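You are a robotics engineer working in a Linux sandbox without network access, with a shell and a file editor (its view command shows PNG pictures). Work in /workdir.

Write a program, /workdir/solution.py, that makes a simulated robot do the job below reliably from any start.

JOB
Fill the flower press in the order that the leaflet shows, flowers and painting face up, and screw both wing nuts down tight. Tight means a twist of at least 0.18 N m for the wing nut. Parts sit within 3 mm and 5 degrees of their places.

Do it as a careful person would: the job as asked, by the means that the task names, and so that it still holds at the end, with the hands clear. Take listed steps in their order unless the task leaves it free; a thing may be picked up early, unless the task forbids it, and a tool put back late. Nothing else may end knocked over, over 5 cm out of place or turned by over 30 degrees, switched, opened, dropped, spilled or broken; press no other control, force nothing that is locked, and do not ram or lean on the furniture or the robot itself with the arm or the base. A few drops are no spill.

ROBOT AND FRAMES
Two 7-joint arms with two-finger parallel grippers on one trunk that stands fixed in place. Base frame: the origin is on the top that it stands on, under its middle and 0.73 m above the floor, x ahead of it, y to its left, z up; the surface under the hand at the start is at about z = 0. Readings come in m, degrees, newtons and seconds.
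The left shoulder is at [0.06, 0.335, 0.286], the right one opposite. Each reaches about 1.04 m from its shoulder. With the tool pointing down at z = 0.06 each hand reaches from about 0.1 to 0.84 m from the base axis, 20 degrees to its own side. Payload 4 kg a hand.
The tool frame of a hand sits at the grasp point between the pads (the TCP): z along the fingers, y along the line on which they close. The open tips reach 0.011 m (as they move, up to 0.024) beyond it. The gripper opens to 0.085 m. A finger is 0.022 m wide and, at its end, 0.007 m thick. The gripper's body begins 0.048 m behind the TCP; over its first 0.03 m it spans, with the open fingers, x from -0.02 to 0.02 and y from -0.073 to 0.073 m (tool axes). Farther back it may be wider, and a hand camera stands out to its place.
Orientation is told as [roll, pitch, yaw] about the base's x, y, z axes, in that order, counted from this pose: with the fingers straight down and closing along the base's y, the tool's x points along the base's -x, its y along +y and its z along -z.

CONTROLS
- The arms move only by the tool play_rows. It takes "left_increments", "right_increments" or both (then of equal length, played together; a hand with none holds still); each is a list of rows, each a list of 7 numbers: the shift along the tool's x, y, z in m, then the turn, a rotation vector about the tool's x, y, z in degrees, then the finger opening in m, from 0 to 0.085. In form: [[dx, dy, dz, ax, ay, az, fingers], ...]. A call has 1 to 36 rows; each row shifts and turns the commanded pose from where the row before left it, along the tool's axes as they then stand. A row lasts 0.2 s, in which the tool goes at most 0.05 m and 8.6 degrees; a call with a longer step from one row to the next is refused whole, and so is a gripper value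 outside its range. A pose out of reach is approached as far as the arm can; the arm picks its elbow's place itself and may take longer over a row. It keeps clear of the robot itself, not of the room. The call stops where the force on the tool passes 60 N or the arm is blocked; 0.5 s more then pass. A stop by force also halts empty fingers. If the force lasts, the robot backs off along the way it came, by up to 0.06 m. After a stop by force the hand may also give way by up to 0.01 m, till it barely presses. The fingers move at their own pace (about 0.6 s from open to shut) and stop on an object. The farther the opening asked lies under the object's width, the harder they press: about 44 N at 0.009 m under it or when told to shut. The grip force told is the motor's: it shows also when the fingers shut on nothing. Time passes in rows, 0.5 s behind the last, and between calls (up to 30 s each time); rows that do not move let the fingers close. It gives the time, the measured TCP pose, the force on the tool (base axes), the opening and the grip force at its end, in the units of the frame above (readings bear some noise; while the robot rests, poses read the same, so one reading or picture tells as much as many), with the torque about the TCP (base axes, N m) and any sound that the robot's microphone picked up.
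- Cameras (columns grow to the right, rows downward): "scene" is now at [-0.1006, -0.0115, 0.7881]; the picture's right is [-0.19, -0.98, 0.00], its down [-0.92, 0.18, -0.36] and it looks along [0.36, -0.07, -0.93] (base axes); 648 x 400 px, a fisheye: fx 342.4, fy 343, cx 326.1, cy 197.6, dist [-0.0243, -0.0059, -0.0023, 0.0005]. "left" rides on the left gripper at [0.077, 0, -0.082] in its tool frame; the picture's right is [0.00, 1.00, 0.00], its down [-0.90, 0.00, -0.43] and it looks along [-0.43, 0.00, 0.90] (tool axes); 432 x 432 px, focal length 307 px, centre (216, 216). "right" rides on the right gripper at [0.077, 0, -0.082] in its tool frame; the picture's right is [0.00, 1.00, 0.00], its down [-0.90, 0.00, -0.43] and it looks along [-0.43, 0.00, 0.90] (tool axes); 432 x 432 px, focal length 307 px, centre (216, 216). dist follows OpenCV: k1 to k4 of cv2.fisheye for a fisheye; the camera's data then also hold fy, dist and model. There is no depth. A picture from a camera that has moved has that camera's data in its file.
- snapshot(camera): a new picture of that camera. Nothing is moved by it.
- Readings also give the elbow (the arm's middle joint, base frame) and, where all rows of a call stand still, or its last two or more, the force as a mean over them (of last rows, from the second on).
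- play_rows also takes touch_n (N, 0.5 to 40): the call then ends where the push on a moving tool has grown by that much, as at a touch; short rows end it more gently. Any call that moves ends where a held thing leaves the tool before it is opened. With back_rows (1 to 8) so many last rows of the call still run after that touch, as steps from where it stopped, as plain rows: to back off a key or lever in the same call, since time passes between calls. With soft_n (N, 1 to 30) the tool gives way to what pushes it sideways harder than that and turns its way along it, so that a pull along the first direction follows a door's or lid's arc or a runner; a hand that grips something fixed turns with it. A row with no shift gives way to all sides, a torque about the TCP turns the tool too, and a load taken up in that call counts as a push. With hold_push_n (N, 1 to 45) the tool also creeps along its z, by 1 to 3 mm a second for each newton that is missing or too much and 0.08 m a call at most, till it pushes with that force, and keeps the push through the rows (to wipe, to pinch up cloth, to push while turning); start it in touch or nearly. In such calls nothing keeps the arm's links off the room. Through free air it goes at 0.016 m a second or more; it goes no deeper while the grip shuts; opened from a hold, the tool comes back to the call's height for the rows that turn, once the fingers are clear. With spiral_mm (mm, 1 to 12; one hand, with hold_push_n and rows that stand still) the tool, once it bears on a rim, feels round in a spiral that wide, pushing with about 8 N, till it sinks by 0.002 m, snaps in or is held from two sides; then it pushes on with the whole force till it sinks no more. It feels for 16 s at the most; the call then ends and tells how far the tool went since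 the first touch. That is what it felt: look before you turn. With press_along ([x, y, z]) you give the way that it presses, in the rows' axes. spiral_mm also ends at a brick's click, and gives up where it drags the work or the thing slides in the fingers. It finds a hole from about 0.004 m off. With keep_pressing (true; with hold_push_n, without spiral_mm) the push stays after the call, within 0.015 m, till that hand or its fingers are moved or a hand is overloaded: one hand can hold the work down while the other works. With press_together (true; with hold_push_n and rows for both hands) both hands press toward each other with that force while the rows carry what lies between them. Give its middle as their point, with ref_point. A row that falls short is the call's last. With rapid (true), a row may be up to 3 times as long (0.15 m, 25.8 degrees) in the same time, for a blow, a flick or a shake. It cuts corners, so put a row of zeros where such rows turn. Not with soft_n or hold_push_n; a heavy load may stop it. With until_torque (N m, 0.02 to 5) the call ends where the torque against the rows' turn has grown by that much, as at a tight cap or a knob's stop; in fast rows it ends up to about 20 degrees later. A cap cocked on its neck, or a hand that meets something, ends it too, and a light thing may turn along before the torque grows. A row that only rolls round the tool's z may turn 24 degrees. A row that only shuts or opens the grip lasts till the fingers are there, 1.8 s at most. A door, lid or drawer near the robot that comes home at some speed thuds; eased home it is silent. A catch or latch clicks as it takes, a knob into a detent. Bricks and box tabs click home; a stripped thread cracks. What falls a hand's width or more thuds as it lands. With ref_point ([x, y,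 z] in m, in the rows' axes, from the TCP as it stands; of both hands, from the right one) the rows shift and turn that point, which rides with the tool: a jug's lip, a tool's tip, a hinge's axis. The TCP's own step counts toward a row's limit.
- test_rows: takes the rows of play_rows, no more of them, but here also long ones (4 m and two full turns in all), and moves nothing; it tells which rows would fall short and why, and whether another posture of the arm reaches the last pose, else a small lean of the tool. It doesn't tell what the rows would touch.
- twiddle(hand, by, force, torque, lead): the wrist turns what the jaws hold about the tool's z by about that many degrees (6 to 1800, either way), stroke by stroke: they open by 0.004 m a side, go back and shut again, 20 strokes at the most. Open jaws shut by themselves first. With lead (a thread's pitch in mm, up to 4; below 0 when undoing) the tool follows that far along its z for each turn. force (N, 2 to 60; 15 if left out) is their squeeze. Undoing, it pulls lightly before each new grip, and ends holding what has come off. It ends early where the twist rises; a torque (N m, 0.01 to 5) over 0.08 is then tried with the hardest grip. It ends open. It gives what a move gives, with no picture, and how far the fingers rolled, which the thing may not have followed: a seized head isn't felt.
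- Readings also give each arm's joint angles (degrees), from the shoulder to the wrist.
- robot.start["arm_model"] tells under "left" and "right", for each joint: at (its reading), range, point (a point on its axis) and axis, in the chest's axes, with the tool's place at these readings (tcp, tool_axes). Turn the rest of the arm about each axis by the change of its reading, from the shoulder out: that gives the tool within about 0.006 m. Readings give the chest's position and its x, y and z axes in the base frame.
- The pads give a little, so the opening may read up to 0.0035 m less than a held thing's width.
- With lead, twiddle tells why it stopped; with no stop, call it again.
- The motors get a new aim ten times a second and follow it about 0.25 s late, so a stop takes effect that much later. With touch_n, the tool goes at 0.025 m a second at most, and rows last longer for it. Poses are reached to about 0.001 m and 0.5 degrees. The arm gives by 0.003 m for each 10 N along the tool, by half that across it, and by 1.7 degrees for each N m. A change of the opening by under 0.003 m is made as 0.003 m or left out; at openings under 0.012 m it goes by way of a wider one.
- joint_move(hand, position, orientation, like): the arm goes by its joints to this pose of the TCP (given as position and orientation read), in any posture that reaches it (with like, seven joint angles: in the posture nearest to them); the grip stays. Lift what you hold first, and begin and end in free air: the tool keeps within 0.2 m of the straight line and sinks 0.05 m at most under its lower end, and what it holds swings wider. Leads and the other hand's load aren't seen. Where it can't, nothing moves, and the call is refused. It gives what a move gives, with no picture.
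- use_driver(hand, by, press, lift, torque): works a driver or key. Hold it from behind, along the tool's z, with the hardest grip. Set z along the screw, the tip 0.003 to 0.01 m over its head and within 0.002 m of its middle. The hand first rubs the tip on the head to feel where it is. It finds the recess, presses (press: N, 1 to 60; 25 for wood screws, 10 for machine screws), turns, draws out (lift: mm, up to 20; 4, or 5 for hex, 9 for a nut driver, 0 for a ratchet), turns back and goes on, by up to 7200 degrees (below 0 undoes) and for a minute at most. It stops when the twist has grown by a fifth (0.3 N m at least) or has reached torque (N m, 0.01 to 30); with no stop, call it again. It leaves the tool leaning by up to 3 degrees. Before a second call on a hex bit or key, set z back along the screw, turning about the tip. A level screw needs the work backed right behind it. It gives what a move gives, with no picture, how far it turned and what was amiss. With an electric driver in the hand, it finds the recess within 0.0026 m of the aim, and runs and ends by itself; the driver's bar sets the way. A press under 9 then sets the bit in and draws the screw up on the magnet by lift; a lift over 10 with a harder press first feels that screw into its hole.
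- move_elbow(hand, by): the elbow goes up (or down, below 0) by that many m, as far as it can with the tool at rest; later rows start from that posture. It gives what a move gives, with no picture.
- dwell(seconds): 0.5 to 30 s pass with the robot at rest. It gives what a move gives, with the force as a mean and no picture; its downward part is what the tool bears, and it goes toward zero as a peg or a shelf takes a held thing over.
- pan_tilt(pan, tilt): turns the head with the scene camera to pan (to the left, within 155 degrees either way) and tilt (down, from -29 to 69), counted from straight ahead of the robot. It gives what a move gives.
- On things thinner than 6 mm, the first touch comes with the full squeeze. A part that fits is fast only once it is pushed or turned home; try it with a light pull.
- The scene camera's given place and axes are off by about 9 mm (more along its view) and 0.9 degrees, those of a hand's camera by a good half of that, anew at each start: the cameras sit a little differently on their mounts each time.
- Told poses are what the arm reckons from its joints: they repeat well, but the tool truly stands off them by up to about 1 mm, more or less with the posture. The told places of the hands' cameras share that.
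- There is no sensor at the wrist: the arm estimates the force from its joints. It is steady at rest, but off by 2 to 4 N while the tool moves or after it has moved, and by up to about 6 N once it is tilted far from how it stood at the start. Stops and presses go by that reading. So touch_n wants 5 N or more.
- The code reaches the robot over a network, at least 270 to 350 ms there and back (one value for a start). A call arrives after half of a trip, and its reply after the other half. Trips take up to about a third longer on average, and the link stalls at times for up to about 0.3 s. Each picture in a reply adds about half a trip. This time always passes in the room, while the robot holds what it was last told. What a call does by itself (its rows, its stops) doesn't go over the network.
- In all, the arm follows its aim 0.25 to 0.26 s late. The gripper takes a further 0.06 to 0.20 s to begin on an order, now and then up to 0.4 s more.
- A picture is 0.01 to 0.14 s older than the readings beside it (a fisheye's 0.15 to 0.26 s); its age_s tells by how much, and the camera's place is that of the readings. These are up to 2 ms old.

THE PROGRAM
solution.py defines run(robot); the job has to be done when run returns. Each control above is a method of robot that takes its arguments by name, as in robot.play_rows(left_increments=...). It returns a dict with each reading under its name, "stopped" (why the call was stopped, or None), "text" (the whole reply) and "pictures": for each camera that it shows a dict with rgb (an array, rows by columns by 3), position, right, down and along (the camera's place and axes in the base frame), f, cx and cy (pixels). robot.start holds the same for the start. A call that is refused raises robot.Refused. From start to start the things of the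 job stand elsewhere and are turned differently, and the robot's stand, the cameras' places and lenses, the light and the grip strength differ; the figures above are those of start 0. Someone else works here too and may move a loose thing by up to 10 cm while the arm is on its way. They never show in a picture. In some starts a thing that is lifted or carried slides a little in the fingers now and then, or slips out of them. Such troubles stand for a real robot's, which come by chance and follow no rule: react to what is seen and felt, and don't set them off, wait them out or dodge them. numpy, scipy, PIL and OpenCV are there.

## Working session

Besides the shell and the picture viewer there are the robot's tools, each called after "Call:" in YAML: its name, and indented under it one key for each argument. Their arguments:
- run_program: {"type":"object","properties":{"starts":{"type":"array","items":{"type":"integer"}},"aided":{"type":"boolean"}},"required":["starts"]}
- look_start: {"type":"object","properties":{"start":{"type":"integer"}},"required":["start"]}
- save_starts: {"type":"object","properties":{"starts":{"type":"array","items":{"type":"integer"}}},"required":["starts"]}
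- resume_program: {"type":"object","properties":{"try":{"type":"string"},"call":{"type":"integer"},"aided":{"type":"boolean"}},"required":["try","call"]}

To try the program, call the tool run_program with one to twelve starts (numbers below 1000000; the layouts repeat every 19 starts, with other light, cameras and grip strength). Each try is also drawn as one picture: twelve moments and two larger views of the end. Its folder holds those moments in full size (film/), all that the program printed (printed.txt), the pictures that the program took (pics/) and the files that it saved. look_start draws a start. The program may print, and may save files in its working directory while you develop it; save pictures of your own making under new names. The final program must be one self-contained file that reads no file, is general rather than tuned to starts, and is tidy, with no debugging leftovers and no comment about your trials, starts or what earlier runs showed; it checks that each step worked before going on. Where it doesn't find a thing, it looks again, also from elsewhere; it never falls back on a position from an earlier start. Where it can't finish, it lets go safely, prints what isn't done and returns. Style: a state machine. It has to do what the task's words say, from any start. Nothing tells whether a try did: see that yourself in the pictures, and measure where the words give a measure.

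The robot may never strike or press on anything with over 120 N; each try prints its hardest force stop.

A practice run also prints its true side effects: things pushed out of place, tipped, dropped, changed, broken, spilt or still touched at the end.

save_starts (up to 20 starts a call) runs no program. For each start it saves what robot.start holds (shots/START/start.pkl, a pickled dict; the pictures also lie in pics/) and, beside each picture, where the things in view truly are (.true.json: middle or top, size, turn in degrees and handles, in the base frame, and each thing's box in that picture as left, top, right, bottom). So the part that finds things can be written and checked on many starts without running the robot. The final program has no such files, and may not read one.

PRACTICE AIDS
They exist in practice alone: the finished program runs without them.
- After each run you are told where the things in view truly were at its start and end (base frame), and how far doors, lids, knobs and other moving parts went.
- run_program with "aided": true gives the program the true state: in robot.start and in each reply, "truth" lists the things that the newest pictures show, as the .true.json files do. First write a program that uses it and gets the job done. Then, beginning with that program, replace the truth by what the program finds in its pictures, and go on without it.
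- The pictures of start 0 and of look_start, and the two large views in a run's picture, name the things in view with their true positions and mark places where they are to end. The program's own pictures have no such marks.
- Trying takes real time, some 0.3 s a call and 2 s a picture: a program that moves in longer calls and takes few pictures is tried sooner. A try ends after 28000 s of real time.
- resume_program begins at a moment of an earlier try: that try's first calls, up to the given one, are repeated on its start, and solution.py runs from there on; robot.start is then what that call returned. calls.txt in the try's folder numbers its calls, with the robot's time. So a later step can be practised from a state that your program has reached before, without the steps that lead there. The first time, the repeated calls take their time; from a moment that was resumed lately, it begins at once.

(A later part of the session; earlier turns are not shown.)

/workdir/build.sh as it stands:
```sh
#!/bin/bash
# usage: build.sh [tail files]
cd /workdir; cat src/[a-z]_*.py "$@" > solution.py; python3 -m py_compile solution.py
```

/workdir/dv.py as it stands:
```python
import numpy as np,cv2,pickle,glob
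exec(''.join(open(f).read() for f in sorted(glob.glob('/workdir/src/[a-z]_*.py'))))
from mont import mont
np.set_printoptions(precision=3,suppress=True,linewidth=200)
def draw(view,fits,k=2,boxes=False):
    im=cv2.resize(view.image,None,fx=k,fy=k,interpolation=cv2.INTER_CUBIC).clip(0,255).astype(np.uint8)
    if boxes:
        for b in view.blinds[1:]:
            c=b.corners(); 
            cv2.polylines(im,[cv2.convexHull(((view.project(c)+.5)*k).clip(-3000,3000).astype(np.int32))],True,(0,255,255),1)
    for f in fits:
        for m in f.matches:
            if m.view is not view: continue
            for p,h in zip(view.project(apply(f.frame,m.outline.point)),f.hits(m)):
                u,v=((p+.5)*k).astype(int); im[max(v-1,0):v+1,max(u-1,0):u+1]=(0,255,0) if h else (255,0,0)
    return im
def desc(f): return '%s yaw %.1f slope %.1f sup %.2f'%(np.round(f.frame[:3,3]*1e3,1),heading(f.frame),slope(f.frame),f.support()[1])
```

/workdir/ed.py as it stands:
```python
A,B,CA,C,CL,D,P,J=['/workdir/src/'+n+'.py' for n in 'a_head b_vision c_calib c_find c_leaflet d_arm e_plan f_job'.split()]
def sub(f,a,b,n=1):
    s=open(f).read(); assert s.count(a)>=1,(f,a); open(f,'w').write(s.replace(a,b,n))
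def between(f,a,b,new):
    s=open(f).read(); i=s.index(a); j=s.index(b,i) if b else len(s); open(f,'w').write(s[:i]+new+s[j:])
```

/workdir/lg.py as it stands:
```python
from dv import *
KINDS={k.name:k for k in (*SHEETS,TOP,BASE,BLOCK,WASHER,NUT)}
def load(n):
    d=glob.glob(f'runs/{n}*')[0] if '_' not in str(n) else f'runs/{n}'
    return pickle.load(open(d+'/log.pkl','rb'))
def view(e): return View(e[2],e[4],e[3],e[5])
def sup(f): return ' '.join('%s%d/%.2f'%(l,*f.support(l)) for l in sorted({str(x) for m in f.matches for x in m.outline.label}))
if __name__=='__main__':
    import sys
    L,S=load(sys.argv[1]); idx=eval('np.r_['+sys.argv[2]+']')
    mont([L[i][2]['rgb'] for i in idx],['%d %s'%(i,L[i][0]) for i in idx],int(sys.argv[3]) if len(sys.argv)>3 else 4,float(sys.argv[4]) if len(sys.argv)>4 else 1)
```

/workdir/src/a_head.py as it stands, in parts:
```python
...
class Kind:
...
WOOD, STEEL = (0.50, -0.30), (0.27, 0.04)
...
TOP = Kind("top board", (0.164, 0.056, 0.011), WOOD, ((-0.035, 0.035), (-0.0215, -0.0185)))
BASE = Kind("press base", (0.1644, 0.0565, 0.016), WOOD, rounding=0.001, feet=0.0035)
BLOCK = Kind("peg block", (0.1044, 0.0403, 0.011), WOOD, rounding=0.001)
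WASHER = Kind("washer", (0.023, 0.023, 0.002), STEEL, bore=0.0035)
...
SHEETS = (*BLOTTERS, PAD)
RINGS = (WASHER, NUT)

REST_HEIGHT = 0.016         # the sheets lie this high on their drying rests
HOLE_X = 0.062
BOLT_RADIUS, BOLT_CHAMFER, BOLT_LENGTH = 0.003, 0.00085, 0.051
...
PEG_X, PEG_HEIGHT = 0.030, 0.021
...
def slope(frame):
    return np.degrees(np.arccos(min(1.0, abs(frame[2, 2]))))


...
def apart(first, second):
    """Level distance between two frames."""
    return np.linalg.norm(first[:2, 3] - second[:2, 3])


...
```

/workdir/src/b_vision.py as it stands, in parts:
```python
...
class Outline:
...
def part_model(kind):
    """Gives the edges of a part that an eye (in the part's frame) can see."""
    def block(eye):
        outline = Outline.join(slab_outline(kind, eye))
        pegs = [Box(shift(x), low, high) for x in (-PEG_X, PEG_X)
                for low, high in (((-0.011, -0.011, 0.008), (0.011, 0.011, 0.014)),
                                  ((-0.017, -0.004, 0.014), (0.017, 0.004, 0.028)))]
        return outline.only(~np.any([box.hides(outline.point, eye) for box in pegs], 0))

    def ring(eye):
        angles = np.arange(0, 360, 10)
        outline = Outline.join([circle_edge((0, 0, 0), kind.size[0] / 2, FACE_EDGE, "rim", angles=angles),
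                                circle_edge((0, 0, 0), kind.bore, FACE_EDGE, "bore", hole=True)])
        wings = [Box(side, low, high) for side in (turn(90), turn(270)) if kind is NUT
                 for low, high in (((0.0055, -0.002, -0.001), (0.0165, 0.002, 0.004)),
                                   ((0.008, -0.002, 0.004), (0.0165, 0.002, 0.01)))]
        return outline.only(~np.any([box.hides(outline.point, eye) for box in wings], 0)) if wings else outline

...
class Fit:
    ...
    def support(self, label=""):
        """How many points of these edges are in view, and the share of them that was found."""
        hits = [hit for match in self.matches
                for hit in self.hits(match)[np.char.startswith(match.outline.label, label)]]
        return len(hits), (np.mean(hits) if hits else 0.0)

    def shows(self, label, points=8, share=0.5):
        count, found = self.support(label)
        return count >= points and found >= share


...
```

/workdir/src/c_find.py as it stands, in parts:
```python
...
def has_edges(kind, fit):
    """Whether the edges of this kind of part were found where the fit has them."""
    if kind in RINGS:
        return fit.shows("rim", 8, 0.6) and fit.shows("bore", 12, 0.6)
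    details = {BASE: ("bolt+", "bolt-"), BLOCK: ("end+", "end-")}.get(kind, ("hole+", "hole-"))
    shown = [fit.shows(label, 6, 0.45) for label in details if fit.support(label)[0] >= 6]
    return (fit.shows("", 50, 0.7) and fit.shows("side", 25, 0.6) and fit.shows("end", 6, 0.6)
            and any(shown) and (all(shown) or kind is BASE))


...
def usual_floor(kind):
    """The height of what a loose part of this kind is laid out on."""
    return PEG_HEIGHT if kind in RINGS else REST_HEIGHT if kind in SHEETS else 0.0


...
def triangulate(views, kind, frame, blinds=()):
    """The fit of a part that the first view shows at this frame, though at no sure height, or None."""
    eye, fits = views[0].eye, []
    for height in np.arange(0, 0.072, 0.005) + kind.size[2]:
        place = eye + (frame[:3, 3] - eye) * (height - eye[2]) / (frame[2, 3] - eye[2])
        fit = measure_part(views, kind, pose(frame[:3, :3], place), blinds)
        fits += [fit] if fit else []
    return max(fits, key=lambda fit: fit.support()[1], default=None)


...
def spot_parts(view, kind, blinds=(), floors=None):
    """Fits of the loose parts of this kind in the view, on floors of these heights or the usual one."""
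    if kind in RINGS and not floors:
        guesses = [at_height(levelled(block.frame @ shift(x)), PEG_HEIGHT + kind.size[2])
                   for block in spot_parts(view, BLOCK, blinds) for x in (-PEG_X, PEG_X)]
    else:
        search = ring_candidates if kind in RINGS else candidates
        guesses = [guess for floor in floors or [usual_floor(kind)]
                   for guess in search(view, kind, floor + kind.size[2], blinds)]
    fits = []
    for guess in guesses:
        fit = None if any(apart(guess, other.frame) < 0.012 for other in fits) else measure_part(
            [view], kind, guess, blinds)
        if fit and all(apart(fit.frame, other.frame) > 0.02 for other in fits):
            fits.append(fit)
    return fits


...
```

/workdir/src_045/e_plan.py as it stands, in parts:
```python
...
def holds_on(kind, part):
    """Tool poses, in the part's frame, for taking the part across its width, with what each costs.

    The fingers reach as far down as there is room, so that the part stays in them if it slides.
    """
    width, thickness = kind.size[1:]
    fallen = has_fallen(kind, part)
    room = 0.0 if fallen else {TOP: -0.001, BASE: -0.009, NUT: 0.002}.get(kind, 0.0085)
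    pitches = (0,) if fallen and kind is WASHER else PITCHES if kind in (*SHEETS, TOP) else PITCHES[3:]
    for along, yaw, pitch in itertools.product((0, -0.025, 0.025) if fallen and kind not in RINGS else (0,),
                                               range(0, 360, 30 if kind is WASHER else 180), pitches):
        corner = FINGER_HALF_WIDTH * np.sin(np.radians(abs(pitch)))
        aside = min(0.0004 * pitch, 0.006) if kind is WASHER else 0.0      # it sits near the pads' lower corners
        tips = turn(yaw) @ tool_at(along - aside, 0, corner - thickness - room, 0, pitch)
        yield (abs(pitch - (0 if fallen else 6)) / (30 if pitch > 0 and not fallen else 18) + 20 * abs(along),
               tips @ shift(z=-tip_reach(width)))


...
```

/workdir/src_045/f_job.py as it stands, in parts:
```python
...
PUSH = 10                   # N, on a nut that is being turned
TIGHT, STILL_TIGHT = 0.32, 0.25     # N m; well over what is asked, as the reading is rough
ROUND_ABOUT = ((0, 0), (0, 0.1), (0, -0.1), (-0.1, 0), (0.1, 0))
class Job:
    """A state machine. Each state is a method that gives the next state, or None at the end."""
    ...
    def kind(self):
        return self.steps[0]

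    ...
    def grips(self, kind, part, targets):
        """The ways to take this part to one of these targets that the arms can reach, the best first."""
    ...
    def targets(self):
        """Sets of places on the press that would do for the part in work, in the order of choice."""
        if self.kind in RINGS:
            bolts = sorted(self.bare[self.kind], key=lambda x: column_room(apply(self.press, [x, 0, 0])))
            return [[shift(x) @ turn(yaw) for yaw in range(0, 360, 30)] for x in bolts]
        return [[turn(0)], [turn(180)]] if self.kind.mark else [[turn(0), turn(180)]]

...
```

```bash
cd /workdir; cat > t56.py <<'E'
from lg import *
R=pickle.load(open('t55.pkl','rb'))
# truth from parts actually taken
T={}
for run in {r[0] for r in R}:
    L,S=load(run); T[run]={'washer':[],'wing nut':[]}
    for name,c,s in S:
        if name=='take' and s['steps'][0] in T[run]: T[run][s['steps'][0]].append(s['part'][:2,3])
import collections
G=collections.defaultdict(list)
for run,i,st,k,src,j,f,rim,bore,cl,press in R:
    near=lambda kk:any(np.linalg.norm(f[:2,3]-p)<0.004 for p in T[run][kk])
    other='washer' if k=='wing nut' else 'wing nut'
    lab='same' if near(k) else 'other' if near(other) else 'press' if apart(f,press)<0.09 else 'none'
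    G[k,src,j,lab].append((rim[1],bore[1],cl,rim[0],bore[0],run,i,st,slope(f)))
for key in sorted(G):
    a=G[key]; ok=[x for x in a if x[0]>=.6 and x[1]>=.6 and x[3]>=8 and x[4]>=12 and (key[0]=='washer' or x[2]>.45)]
    print(key,len(a),'pass',len(ok),'rim of passing',np.round(np.sort([x[0] for x in ok]),2)[[0,1,2,3,4,5,-1]] if len(ok)>6 else [(x[5],x[6],x[7],round(x[0],2),round(x[1],2),round(x[2],2)) for x in ok])
E
python t56.py | cut -c1-330
```

```text
('washer', 'b', 0, 'none') 16 pass 0 rim of passing []
('washer', 'b', 0, 'other') 117 pass 1 rim of passing [('043_start43', 100, 'find_part', np.float64(0.61), np.float64(0.75), 0)]
('washer', 'b', 0, 'same') 125 pass 66 rim of passing [0.86 0.89 0.92 1.   1.   1.   1.  ]
('washer', 'b', 1, 'none') 15 pass 0 rim of passing []
('washer', 'b', 1, 'other') 117 pass 2 rim of passing [('045_start42', 148, 'find_part', np.float64(0.67), np.float64(1.0), 0), ('045_start57', 100, 'find_part', np.float64(0.64), np.float64(0.92), 0)]
('washer', 'b', 1, 'same') 126 pass 67 rim of passing [0.67 0.86 0.89 0.89 0.97 1.   1.  ]
('washer', 'c', 0, 'other') 9 pass 0 rim of passing []
('washer', 'c', 0, 'press') 3 pass 0 rim of passing []
('washer', 'c', 0, 'same') 69 pass 69 rim of passing [0.86 0.92 0.94 1.   1.   1.   1.  ]
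('washer', 'c', 1, 'other') 9 pass 1 rim of passing [('042_start16', 95, 'find_part', np.float64(0.61), np.float64(0.88), 0)]
('washer', 'c', 1, 'press') 3 pass 0 rim of passing []
('washer', 'c', 1, 'same') 69 pass 69 rim of passing [0.86 0.92 0.94 1.   1.   1.   1.  ]
('wing nut', 'b', 0, 'none') 15 pass 8 rim of passing [0.75 0.79 0.8  0.83 0.85 0.87 0.92]
('wing nut', 'b', 0, 'other') 126 pass 0 rim of passing []
('wing nut', 'b', 0, 'same') 117 pass 109 rim of passing [0.68 0.71 0.71 0.71 0.71 0.71 0.96]
('wing nut', 'b', 1, 'none') 15 pass 9 rim of passing [0.73 0.75 0.8  0.81 0.82 0.83 0.93]
('wing nut', 'b', 1, 'other') 126 pass 0 rim of passing []
('wing nut', 'b', 1, 'same') 117 pass 112 rim of passing [0.65 0.71 0.71 0.73 0.73 0.73 0.96]
('wing nut', 'c', 0, 'none') 28 pass 10 rim of passing [0.79 0.83 0.83 0.89 0.93 0.93 1.  ]
('wing nut', 'c', 0, 'other') 28 pass 0 rim of passing []
('wing nut', 'c', 0, 'press') 2 pass 0 rim of passing []
('wing nut', 'c', 0, 'same') 113 pass 112 rim of passing [0.74 0.75 0.76 0.78 0.79 0.79 1.  ]
('wing nut', 'c', 1, 'none') 27 pass 11 rim of passing [0.79 0.83 0.83 0.85 0.9  0.93 1.  ]
('wing nut', 'c', 1, 'other') 29 pass 0 rim of passing []
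('wing nut', 'c', 1, 'press') 2 pass 0 rim of passing []
('wing nut', 'c', 1, 'same') 113 pass 113 rim of passing [0.65 0.71 0.71 0.73 0.75 0.79 1.  ]
```

```bash
cd /workdir; cat > t57.py <<'E'
from lg import *
R=pickle.load(open('t55.pkl','rb'))
P={'b':set(),'c':set()}
for run,i,st,k,src,j,f,rim,bore,cl,press in R:
    if rim[1]>=(.8 if k=='washer' else .6) and bore[1]>=.6 and rim[0]>=8 and bore[0]>=12 and (k=='washer' or cl>.45): P[src].add((run,i,st,k,int(round(f[1,3]*20))))
print(len(P['b']),len(P['c'])); print('only b',sorted(P['b']-P['c'])); print('only c',sorted(P['c']-P['b']))
E
python t57.py; grep -n "BLOCK\|PEG_X" src/*.py
```

```text
187 193
only b []
only c [('045_start52', 108, 'find_part', 'washer', 0), ('045_start52', 108, 'find_part', 'wing nut', 1), ('045_start52', 110, 'find_part', 'washer', 0), ('045_start52', 110, 'find_part', 'wing nut', 1), ('045_start73', 85, 'approach', 'washer', 0), ('045_start73', 85, 'approach', 'wing nut', -1)]
src/a_head.py:41:BLOCK = Kind("peg block", (0.1044, 0.0403, 0.011), WOOD, rounding=0.001)
src/a_head.py:53:PEG_X, PEG_HEIGHT = 0.030, 0.021
src/b_vision.py:188:        pegs = [Box(shift(x), low, high) for x in (-PEG_X, PEG_X)
src/b_vision.py:206:    return {BASE: press_model(), BLOCK: block, WASHER: ring, NUT: ring}.get(kind, layer)
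src/c_find.py:90:    details = {BASE: ("bolt+", "bolt-"), BLOCK: ("end+", "end-")}.get(kind, ("hole+", "hole-"))
src/c_find.py:222:                   for block in spot_parts(view, BLOCK, blinds) for x in (-PEG_X, PEG_X)]
src/f_job.py:149:        landmark = BLOCK if kind in RINGS else kind
src/f_job.py:173:                               for kind in (*SHEETS, TOP, BASE, BLOCK)}
src/f_job.py:174:                self.places[WASHER], self.places[NUT] = self.places[BLOCK][:2], self.places[BLOCK][:2]
```

```bash
cd /workdir; cat > e2.py <<'E'
from ed import *
between(B,'    def block(eye):','    def ring(eye):','')
sub(B,'BLOCK: block, ','')
sub(A,'BLOCK = Kind("peg block", (0.1044, 0.0403, 0.011), WOOD, rounding=0.001)','BLOCK = Kind("peg block", (0.1044, 0.0403, 0.011), WOOD)')
sub(A,'PEG_X, PEG_HEIGHT = 0.030, 0.021','PEG_HEIGHT = 0.021          # and the washers and nuts on their pegs')
sub(A,'''REST_HEIGHT = 0.016         # the sheets lie this high on their drying rests
''','')
sub(A,'PEG_HEIGHT = 0.021 ','REST_HEIGHT = 0.016         # the sheets lie this high on their drying rests\nPEG_HEIGHT = 0.021 ')
sub(C,'''details = {BASE: ("bolt+", "bolt-"), BLOCK: ("end+", "end-")}.get(kind, ("hole+", "hole-"))''','''details = ("bolt+", "bolt-") if kind is BASE else ("hole+", "hole-")''')
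sub(C,'return fit.shows("rim", 8, 0.6) and fit.shows("bore", 12, 0.6)','return fit.shows("rim", 8, 0.8 if kind is WASHER else 0.6) and fit.shows("bore", 12, 0.6)')
between(C,'    if kind in RINGS and not floors:','    fits = []\n    for guess in guesses','''    search = ring_candidates if kind in RINGS else candidates
    guesses = [guess for floor in floors or [usual_floor(kind)]
               for guess in search(view, kind, floor + kind.size[2], blinds)]
''')
sub(C,'return max(fits, key=lambda fit: fit.support()[1], default=None)','return max(fits, key=lambda fit: fit.support()[1] - slope(fit.frame) / 50, default=None)')
sub(P,'''    for along, yaw, pitch in itertools.product((0, -0.025, 0.025) if fallen and kind not in RINGS else (0,),
                                               range(0, 360, 30 if kind is WASHER else 180), pitches):''','''    alongs = (0, -0.025, 0.025, -0.045, 0.045) if kind is TOP or (fallen and kind in SHEETS) else (0,)
    for along, yaw, pitch in itertools.product(alongs, range(0, 360, 30 if kind is WASHER else 180), pitches):''')
sub(P,'+ 20 * abs(along)','+ 45 * abs(along)')
E
python e2.py; grep -h "isn't where\|missed\|met something\|isn't found" runs/0[1-4]*/notes.txt | sort | uniq -c | sort -rn; for f in runs/*/printed.txt; do grep -l "top board isn't where\|missed the top\|blotter isn't where\|pad isn't where\|missed the corr\|missed the .* blotter\|nut isn't where\|washer isn't where" $f; done | tr '\n' ' '; cat rs.py; ls shots | tr '\n' ' '
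```

```text
     11 !!! inspect_nut: PressMoved("the press isn't where it was")
     10 !!! approach: Trouble("the washer isn't where it was")
      9 !!! take: Trouble('the fingers have missed the washer')
      7 !!! steady_press: PressMoved("the press isn't where it was")
      4 !!! find_part: Trouble("the washer isn't found")
      4 !!! find_part: Trouble("the corrugated pad isn't found")
      4 !!! carry_ring: Trouble("the press isn't where it was")
      4 !!! approach: Trouble("the wing nut isn't where it was")
      3 !!! take: Trouble('a finger has met something beside the washer')
      2 !!! pinch_wings: Trouble("the fingers have missed the nut's wings")
      2 !!! carry_ring: PressMoved("the press isn't where it was")
      2 !!! carry: PressMoved("the press isn't where it was")
      1 !!! take: Trouble('the fingers have missed the top board')
runs/027_start10/printed.txt runs/032_start6/printed.txt runs/041_start16/printed.txt runs/045_start52/printed.txt runs/045_start57/printed.txt runs/045_start65/printed.txt # usage: rs.py RUN CALL STATE [tails]  -> builds solution.py that resumes there
import sys,pickle,os,base64
L,S=pickle.load(open(f'runs/{sys.argv[1]}/log.pkl','rb'))
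st=[s for s in S if s[1]==int(sys.argv[2])]
pick=[s for s in st if s[0]==sys.argv[3]] or st
s=(sys.argv[3],)+pick[-1][1:]
open('rs_tail.py','w').write('\nimport base64\nRESUME=pickle.loads(base64.b64decode(%r))\n'%base64.b64encode(pickle.dumps(s)))
os.system('./build.sh dev.py rs_tail.py '+' '.join(sys.argv[4:]))
print([x[0] for x in st])
0 1 10 11 12 13 14 15 16 17 18 2 3 4 5 6 7 8 9 
```

```bash
cd /workdir; for s in 42 57 58 60 67 73; do echo "== $s"; grep "tighten\|leave_nut\|plan_slide\|slide_press" runs/045_start$s/notes.txt | cut -c1-190; done
```

```text
== 42
536 c299 plan_slide [87:89] [236.4 147.4  16. ] y-71.3 s0.0 -> [330.  146.8  16. ] y-50.0 s0.0 right pitch 8
556 c308 slide_press [89:91] [331.  146.7  16. ] y-49.8 s0.0
1038 c547 tighten [142:142] idle 0.11 0:.02 10:.22 20:.32 10:.25 10:.19 20:.20 20:.05 20:.03 20:.14 20:.10 20:.09 11:.22 w0.0029
1074 c567 tighten [144:144] idle 0.11 0:.07 10:.15 20:.16 20:.17 20:.13 20:.13 20:.05 20:.12 20:.13 20:.14 10:.61 -6:.19 w0.0031
1094 c578 tighten [146:146] idle 0.11 0:.16 10:.75 -6:.61 w0.0036
1110 c587 leave_nut [148:148] 
1474 c757 tighten [179:179] idle 0.06 0:-.07 10:.11 20:.06 20:.05 20:-.06 20:-.02 20:-.11 20:.11 20:.03 20:.07 10:.14 w0.0029
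1509 c776 tighten [181:181] idle 0.06 0:.14 10:.06 20:.13 20:.01 20:-.05 20:-.12 20:-.10 20:.00 20:.08 20:.01 10:.01 w0.0029
1544 c795 tighten [183:183] idle 0.06 0:.09 10:.02 20:.00 20:-.09 20:-.06 20:.10 20:-.02 20:.05 20:.68 10:.63 -6:.61 w0.0096
1561 c804 leave_nut [185:185] 
1566 c811 plan_slide [185:187] [324.  148.8  16. ] y-50.4 s0.0 -> [237.5 146.8  16. ] y-71.1 s0.0 right pitch 8
1584 c820 slide_press [187:189] [238.6 147.8  16. ] y-71.2 s0.0
== 57
549 c303 plan_slide [88:90] [294.1 -53.4  16. ] y75.4 s0.0 -> [330.  -52.6  16. ] y130.0 s0.0 right pitch 8
571 c312 slide_press [90:92] [331.2 -52.3  16. ] y130.2 s0.0
1044 c543 tighten [141:141] idle 0.03 0:.11 10:-.05 20:.18 20:-.06 20:-.02 20:.15 20:-.09 20:-.06 20:.02 20:.04 10:.07 w0.0032
1080 c562 tighten [143:143] idle 0.03 0:.03 10:.04 20:.20 20:-.03 20:-.02 20:-.10 20:.07 20:.04 20:-.04 20:.19 10:-.07 w0.0032
1105 c575 tighten [145:145] idle 0.03 0:.21 10:-.05 20:.03 20:.82 -6:.56 w0.0055
1122 c584 leave_nut [147:147] 
1652 c821 tighten [190:190] idle -0.06 0:-.16 10:-.08 20:.02 20:-.17 20:-.02 20:-.16 20:-.16 20:-.08 20:-.05 20:-.13 11:-.21 w0.0027
1690 c841 tighten [192:192] idle -0.06 0:-.26 10:-.11 20:-.04 20:-.06 20:-.21 20:-.27 20:-.05 20:.04 20:.20 10:.06 10:-.01 10:.01 w0.0032
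1770 c880 tighten [197:197] idle -0.06 0:.08 10:.02 20:-.09 20:-.27 20:-.21 20:-.09 20:-.17 20:-.02 20:.38 10:.51 10:.64 -6:.53 w0.0135
1789 c889 leave_nut [199:199] 
1804 c898 plan_slide [199:201] [317.3 -47.1  16. ] y118.0 s0.0 -> [293.9 -52.6  16. ] y75.1 s0.0 right pitch 8
1824 c908 slide_press [201:203] [292.  -52.5  16. ] y75.7 s0.0
== 58
540 c273 plan_slide [75:77] [208.7 276.1  16. ] y23.2 s0.0 -> [330. 150.  16.] y-50.0 s0.0 right pitch 0
567 c282 slide_press [77:79] [330.  149.5  16. ] y-50.0 s0.0
1064 c520 tighten [130:130] idle 0.16 0:.18 10:.23 20:.26 20:.24 20:.12 20:.28 20:.22 20:.15 20:.17 20:.11 10:.29 w0.0032
1100 c539 tighten [132:132] idle 0.16 0:.19 10:.19 20:.22 20:.12 20:.24 20:.26 20:.06 20:.28 20:.20 20:.16 11:.25 w0.0029
1123 c551 tighten [134:134] idle 0.16 0:.23 10:.32 20:1.02 -6:.86 w0.0045
1139 c560 leave_nut [136:136] 
1513 c732 tighten [168:168] idle -0.01 0:-.17 10:-.23 20:-.17 20:-.14 20:-.15 20:-.11 20:-.20 20:-.23 20:-.23 20:-.20 10:-.22 w0.0029
1548 c751 tighten [170:170] idle -0.01 0:-.16 10:-.14 20:-.03 20:-.06 20:-.12 20:-.14 20:-.30 20:-.14 20:-.09 20:-.21 10:-.08 w0.0032
1584 c770 tighten [172:172] idle -0.01 0:-.31 10:-.10 20:-.17 20:-.05 20:-.10 20:-.12 20:-.33 20:-.20 20:-.16 20:-.09 10:-.29 w0.0029
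1607 c782 tighten [174:174] idle -0.01 0:.08 10:.03 20:.91 -6:.83 w0.0067
1624 c792 leave_nut [176:176] 
1630 c799 plan_slide [176:178] [321.8 151.4  16. ] y-57.7 s0.0 -> [209.  276.2  16. ] y23.0 s0.0 right pitch 0
1650 c808 slide_press [178:180] [208.6 276.7  16. ] y23.1 s0.0
== 60
525 c291 plan_slide [83:85] [200.  195.1  16. ] y-51.8 s0.0 -> [330. 150.  16.] y-50.0 s0.0 right pitch 8
548 c300 slide_press [85:87] [330.2 150.2  16. ] y-49.7 s0.0
1032 c537 tighten [138:138] idle 0.02 0:.04 10:.17 20:.19 20:.04 20:-.02 20:.07 20:-.01 20:-.08 20:-.01 20:.05 11:.12 w0.0032
1068 c557 tighten [140:140] idle 0.02 0:.04 10:.29 10:.30 10:.19 10:.15 20:.06 20:.13 20:.09 20:-.07 20:.02 20:-.04 20:.01 w0.0027
1091 c569 tighten [142:142] idle 0.02 0:-.03 10:.41 10:.89 -6:.69 w0.0036
1107 c578 leave_nut [144:144] 
1482 c751 tighten [176:176] idle 0.08 0:.03 10:.09 20:.24 20:.16 20:.17 20:.19 20:.18 20:.25 20:.13 20:.22 10:.26 -6:.18 w0.0027
1518 c771 tighten [178:178] idle 0.08 0:.23 10:.21 20:.25 20:.12 20:.26 10:.23 10:.11 20:.18 20:.17 20:.17 20:.23 16:.23 w0.0027
1560 c795 tighten [180:180] idle 0.08 0:.35 10:.50 10:.21 10:.22 20:.26 10:.13 10:.17 20:.23 20:.32 10:.13 10:.07 20:.35 10:.16 10:.28 10:.17 -6:.09 w0.0027
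1587 c810 tighten [182:182] idle 0.08 0:.26 10:.74 -6:.20 10:.83 -6:.18 10:.99 -6:.81 w0.0040
1601 c819 leave_nut [184:184] 
1608 c826 plan_slide [184:186] [329.6 155.7  16. ] y-53.8 s0.0 -> [199.7 194.5  16. ] y-52.1 s0.0 right pitch 8
1628 c835 slide_press [186:188] [199.6 194.3  16. ] y-51.0 s0.0
== 67
527 c298 plan_slide [86:88] [177.7 184.9  16. ] y-28.0 s0.0 -> [330. 150.  16.] y-50.0 s0.0 right pitch 8
549 c307 slide_press [88:90] [330.5 151.2  16. ] y-50.0 s0.0
1017 c542 tighten [140:140] idle 0.09 0:.06 10:.06 20:.10 20:.16 20:.14 20:.14 20:.11 20:.15 20:.16 20:.18 11:.07 w0.0031
1054 c563 tighten [142:142] idle 0.09 0:.08 10:.36 10:.14 10:.02 20:.01 20:.09 20:.11 20:.07 20:.12 20:.09 20:.11 10:.45 -6:.04 w0.0029
1076 c575 tighten [144:144] idle 0.09 0:.19 10:.71 10:.85 -6:.68 w0.0060
1091 c584 leave_nut [146:146] 
1460 c760 tighten [179:179] idle 0.08 0:.19 10:.15 20:.13 20:.22 20:.14 20:.16 20:.07 20:.04 20:.03 20:.18 10:.02 w0.0029
1494 c779 tighten [181:181] idle 0.08 0:.11 10:.02 20:.00 20:.09 20:.01 20:.09 20:.03 20:.04 20:.15 20:.20 11:.07 w0.0031
1530 c799 tighten [183:183] idle 0.08 0:.08 10:.00 20:.02 20:.07 20:.00 20:-.01 20:.09 20:.06 20:.07 20:.21 11:.62 -6:.57 w0.0047
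1550 c810 tighten [185:185] idle 0.08 0:.24 10:.79 -6:.61 w0.0039
1564 c819 leave_nut [187:187] 
1570 c826 plan_slide [187:189] [328.  154.2  16. ] y-52.4 s0.0 -> [177.5 185.4  16. ] y-27.8 s0.0 right pitch 8
1589 c835 slide_press [189:191] [178.  186.2  16. ] y-27.6 s0.0
== 73
524 c283 plan_slide [80:82] [210.4 245.2  16. ] y22.7 s0.0 -> [330. 150.  16.] y-50.0 s0.0 right pitch 8
552 c292 slide_press [82:84] [329.7 150.2  16. ] y-49.7 s0.0
1030 c532 tighten [137:137] idle 0.04 0:-.05 10:-.02 20:-.09 20:-.15 20:-.14 20:.10 20:.08 20:.20 20:.05 20:.11 11:.11 w0.0032
1066 c552 tighten [139:139] idle 0.04 0:-.12 10:.15 20:.40 10:.00 10:.04 20:.00 20:-.02 20:.07 20:-.01 20:.04 20:.03 11:-.07 w0.0027
1088 c564 tighten [141:141] idle 0.04 0:.09 10:.08 20:.93 -6:.82 w0.0056
1106 c574 leave_nut [143:143] 
1498 c756 tighten [176:176] idle 0.03 0:.05 10:.07 20:.07 20:.00 20:.10 20:.00 20:-.02 20:.04 20:.08 20:-.04 10:.11 w0.0027
1532 c775 tighten [178:178] idle 0.03 0:-.01 10:.12 20:.07 20:.08 20:-.02 20:.03 20:.09 20:-.05 20:.05 20:.07 10:-.02 w0.0027
1555 c788 tighten [180:180] idle 0.03 0:.09 10:.08 20:.09 20:.87 -6:.53 w0.0036
1569 c797 leave_nut [182:182] 
1575 c804 plan_slide [182:184] [328.6 152.7  16. ] y-55.1 s0.0 -> [210.8 244.8  16. ] y22.8 s0.0 right pitch 8
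1595 c813 slide_press [184:186] [210.1 245.5  16. ] y23.3 s0.0
```

View /workdir/runs/045_start58/film.png

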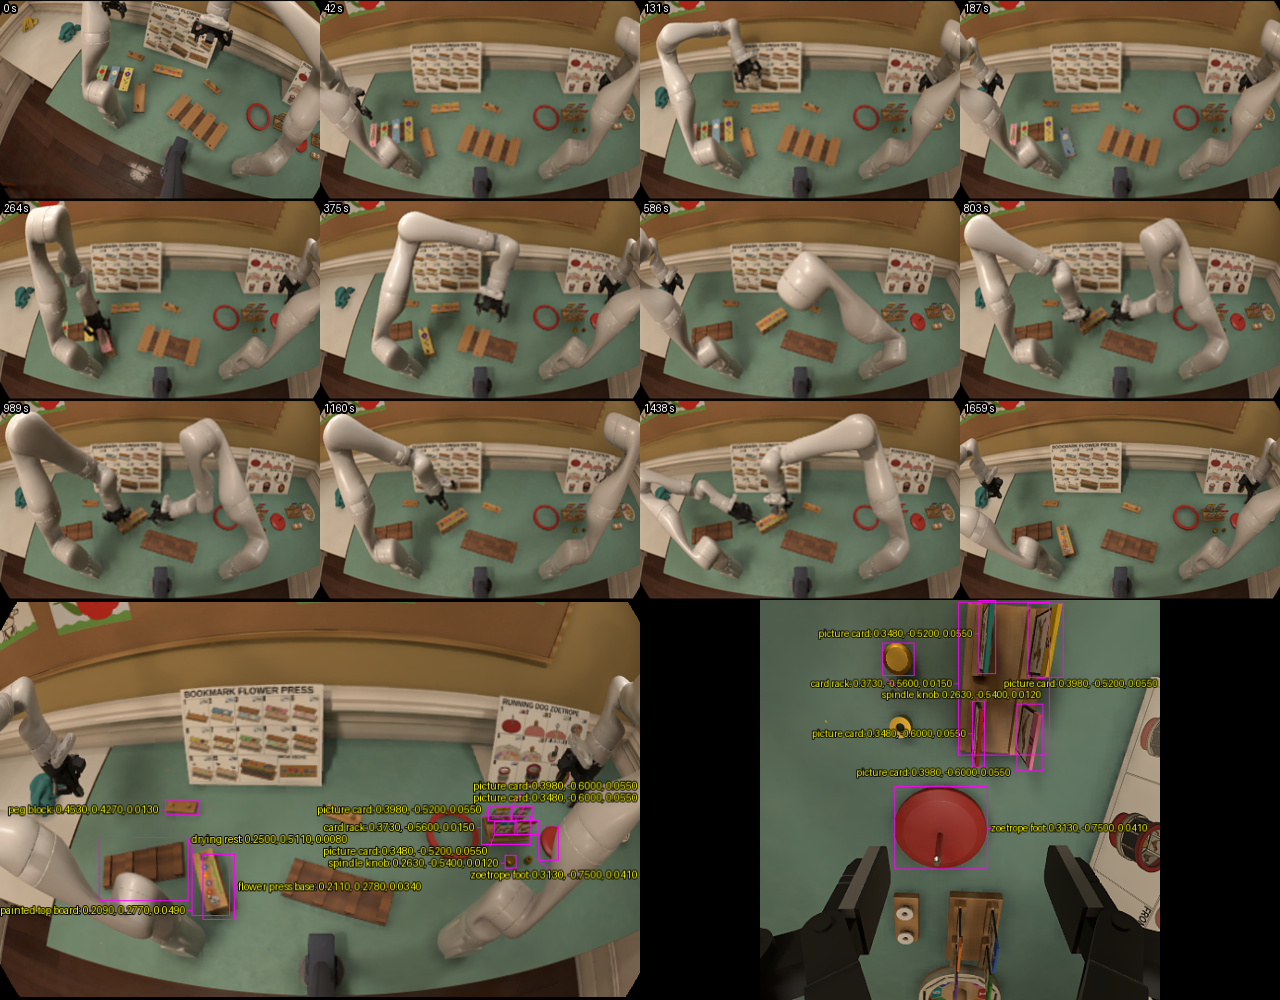

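```bash
cd /workdir; sed -i 's/TIGHT, STILL_TIGHT = 0.32, 0.25 /TIGHT, STILL_TIGHT = 0.32, 0.36 /' src/f_job.py; grep -n STILL_TIGHT src/f_job.py; ./build.sh dev.py; cat > t58.py <<'E'
from lg import *
import time
L,S=load('045_start65')
s=[x for x in S if x[0]=='plan'][-1][2]
class R: start={f'{n}_{k}':v for n in('left','right') for k,v in(('position',[.3,.6,.26]),('orientation',[0,0,0]))}
j=Job(R()); j.leaflet,j.press=s['leaflet'],s['press']; j.layers=[KINDS[n] for n in s['layers']]; j.steps=[TOP]
t=time.time()
for tg in j.targets():
    for g in j.grips(TOP,s['part'],tg)[:6]: print(g.arm.name,g.hold[:3,3].round(3),round(slope(g.hold)),round(g.cost,2))
print(time.time()-t)
E
python t58.py
```

```text
7:TIGHT, STILL_TIGHT = 0.32, 0.36     # N m; well over what is asked, as the reading is rough
662:                self.turning.tight = self.turn_nut(-6) > STILL_TIGHT and firm
left [0.048 0.    0.011] 8 2.62
left [0.05  0.    0.012] 16 2.89
left [0.045 0.    0.01 ] 0 2.89
right [ 0.045 -0.     0.01 ] 0 2.93
left [0.052 0.    0.012] 22 3.08
left [0.054 0.    0.013] 28 3.28
left [0.048 0.    0.011] 8 2.72
left [0.045 0.    0.01 ] 0 2.98
left [0.05  0.    0.012] 16 2.99
right [ 0.045 -0.     0.01 ] 0 3.02
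left [0.052 0.    0.012] 22 3.19
right [ 0.048 -0.     0.011] 8 3.47
0.36586737632751465
```

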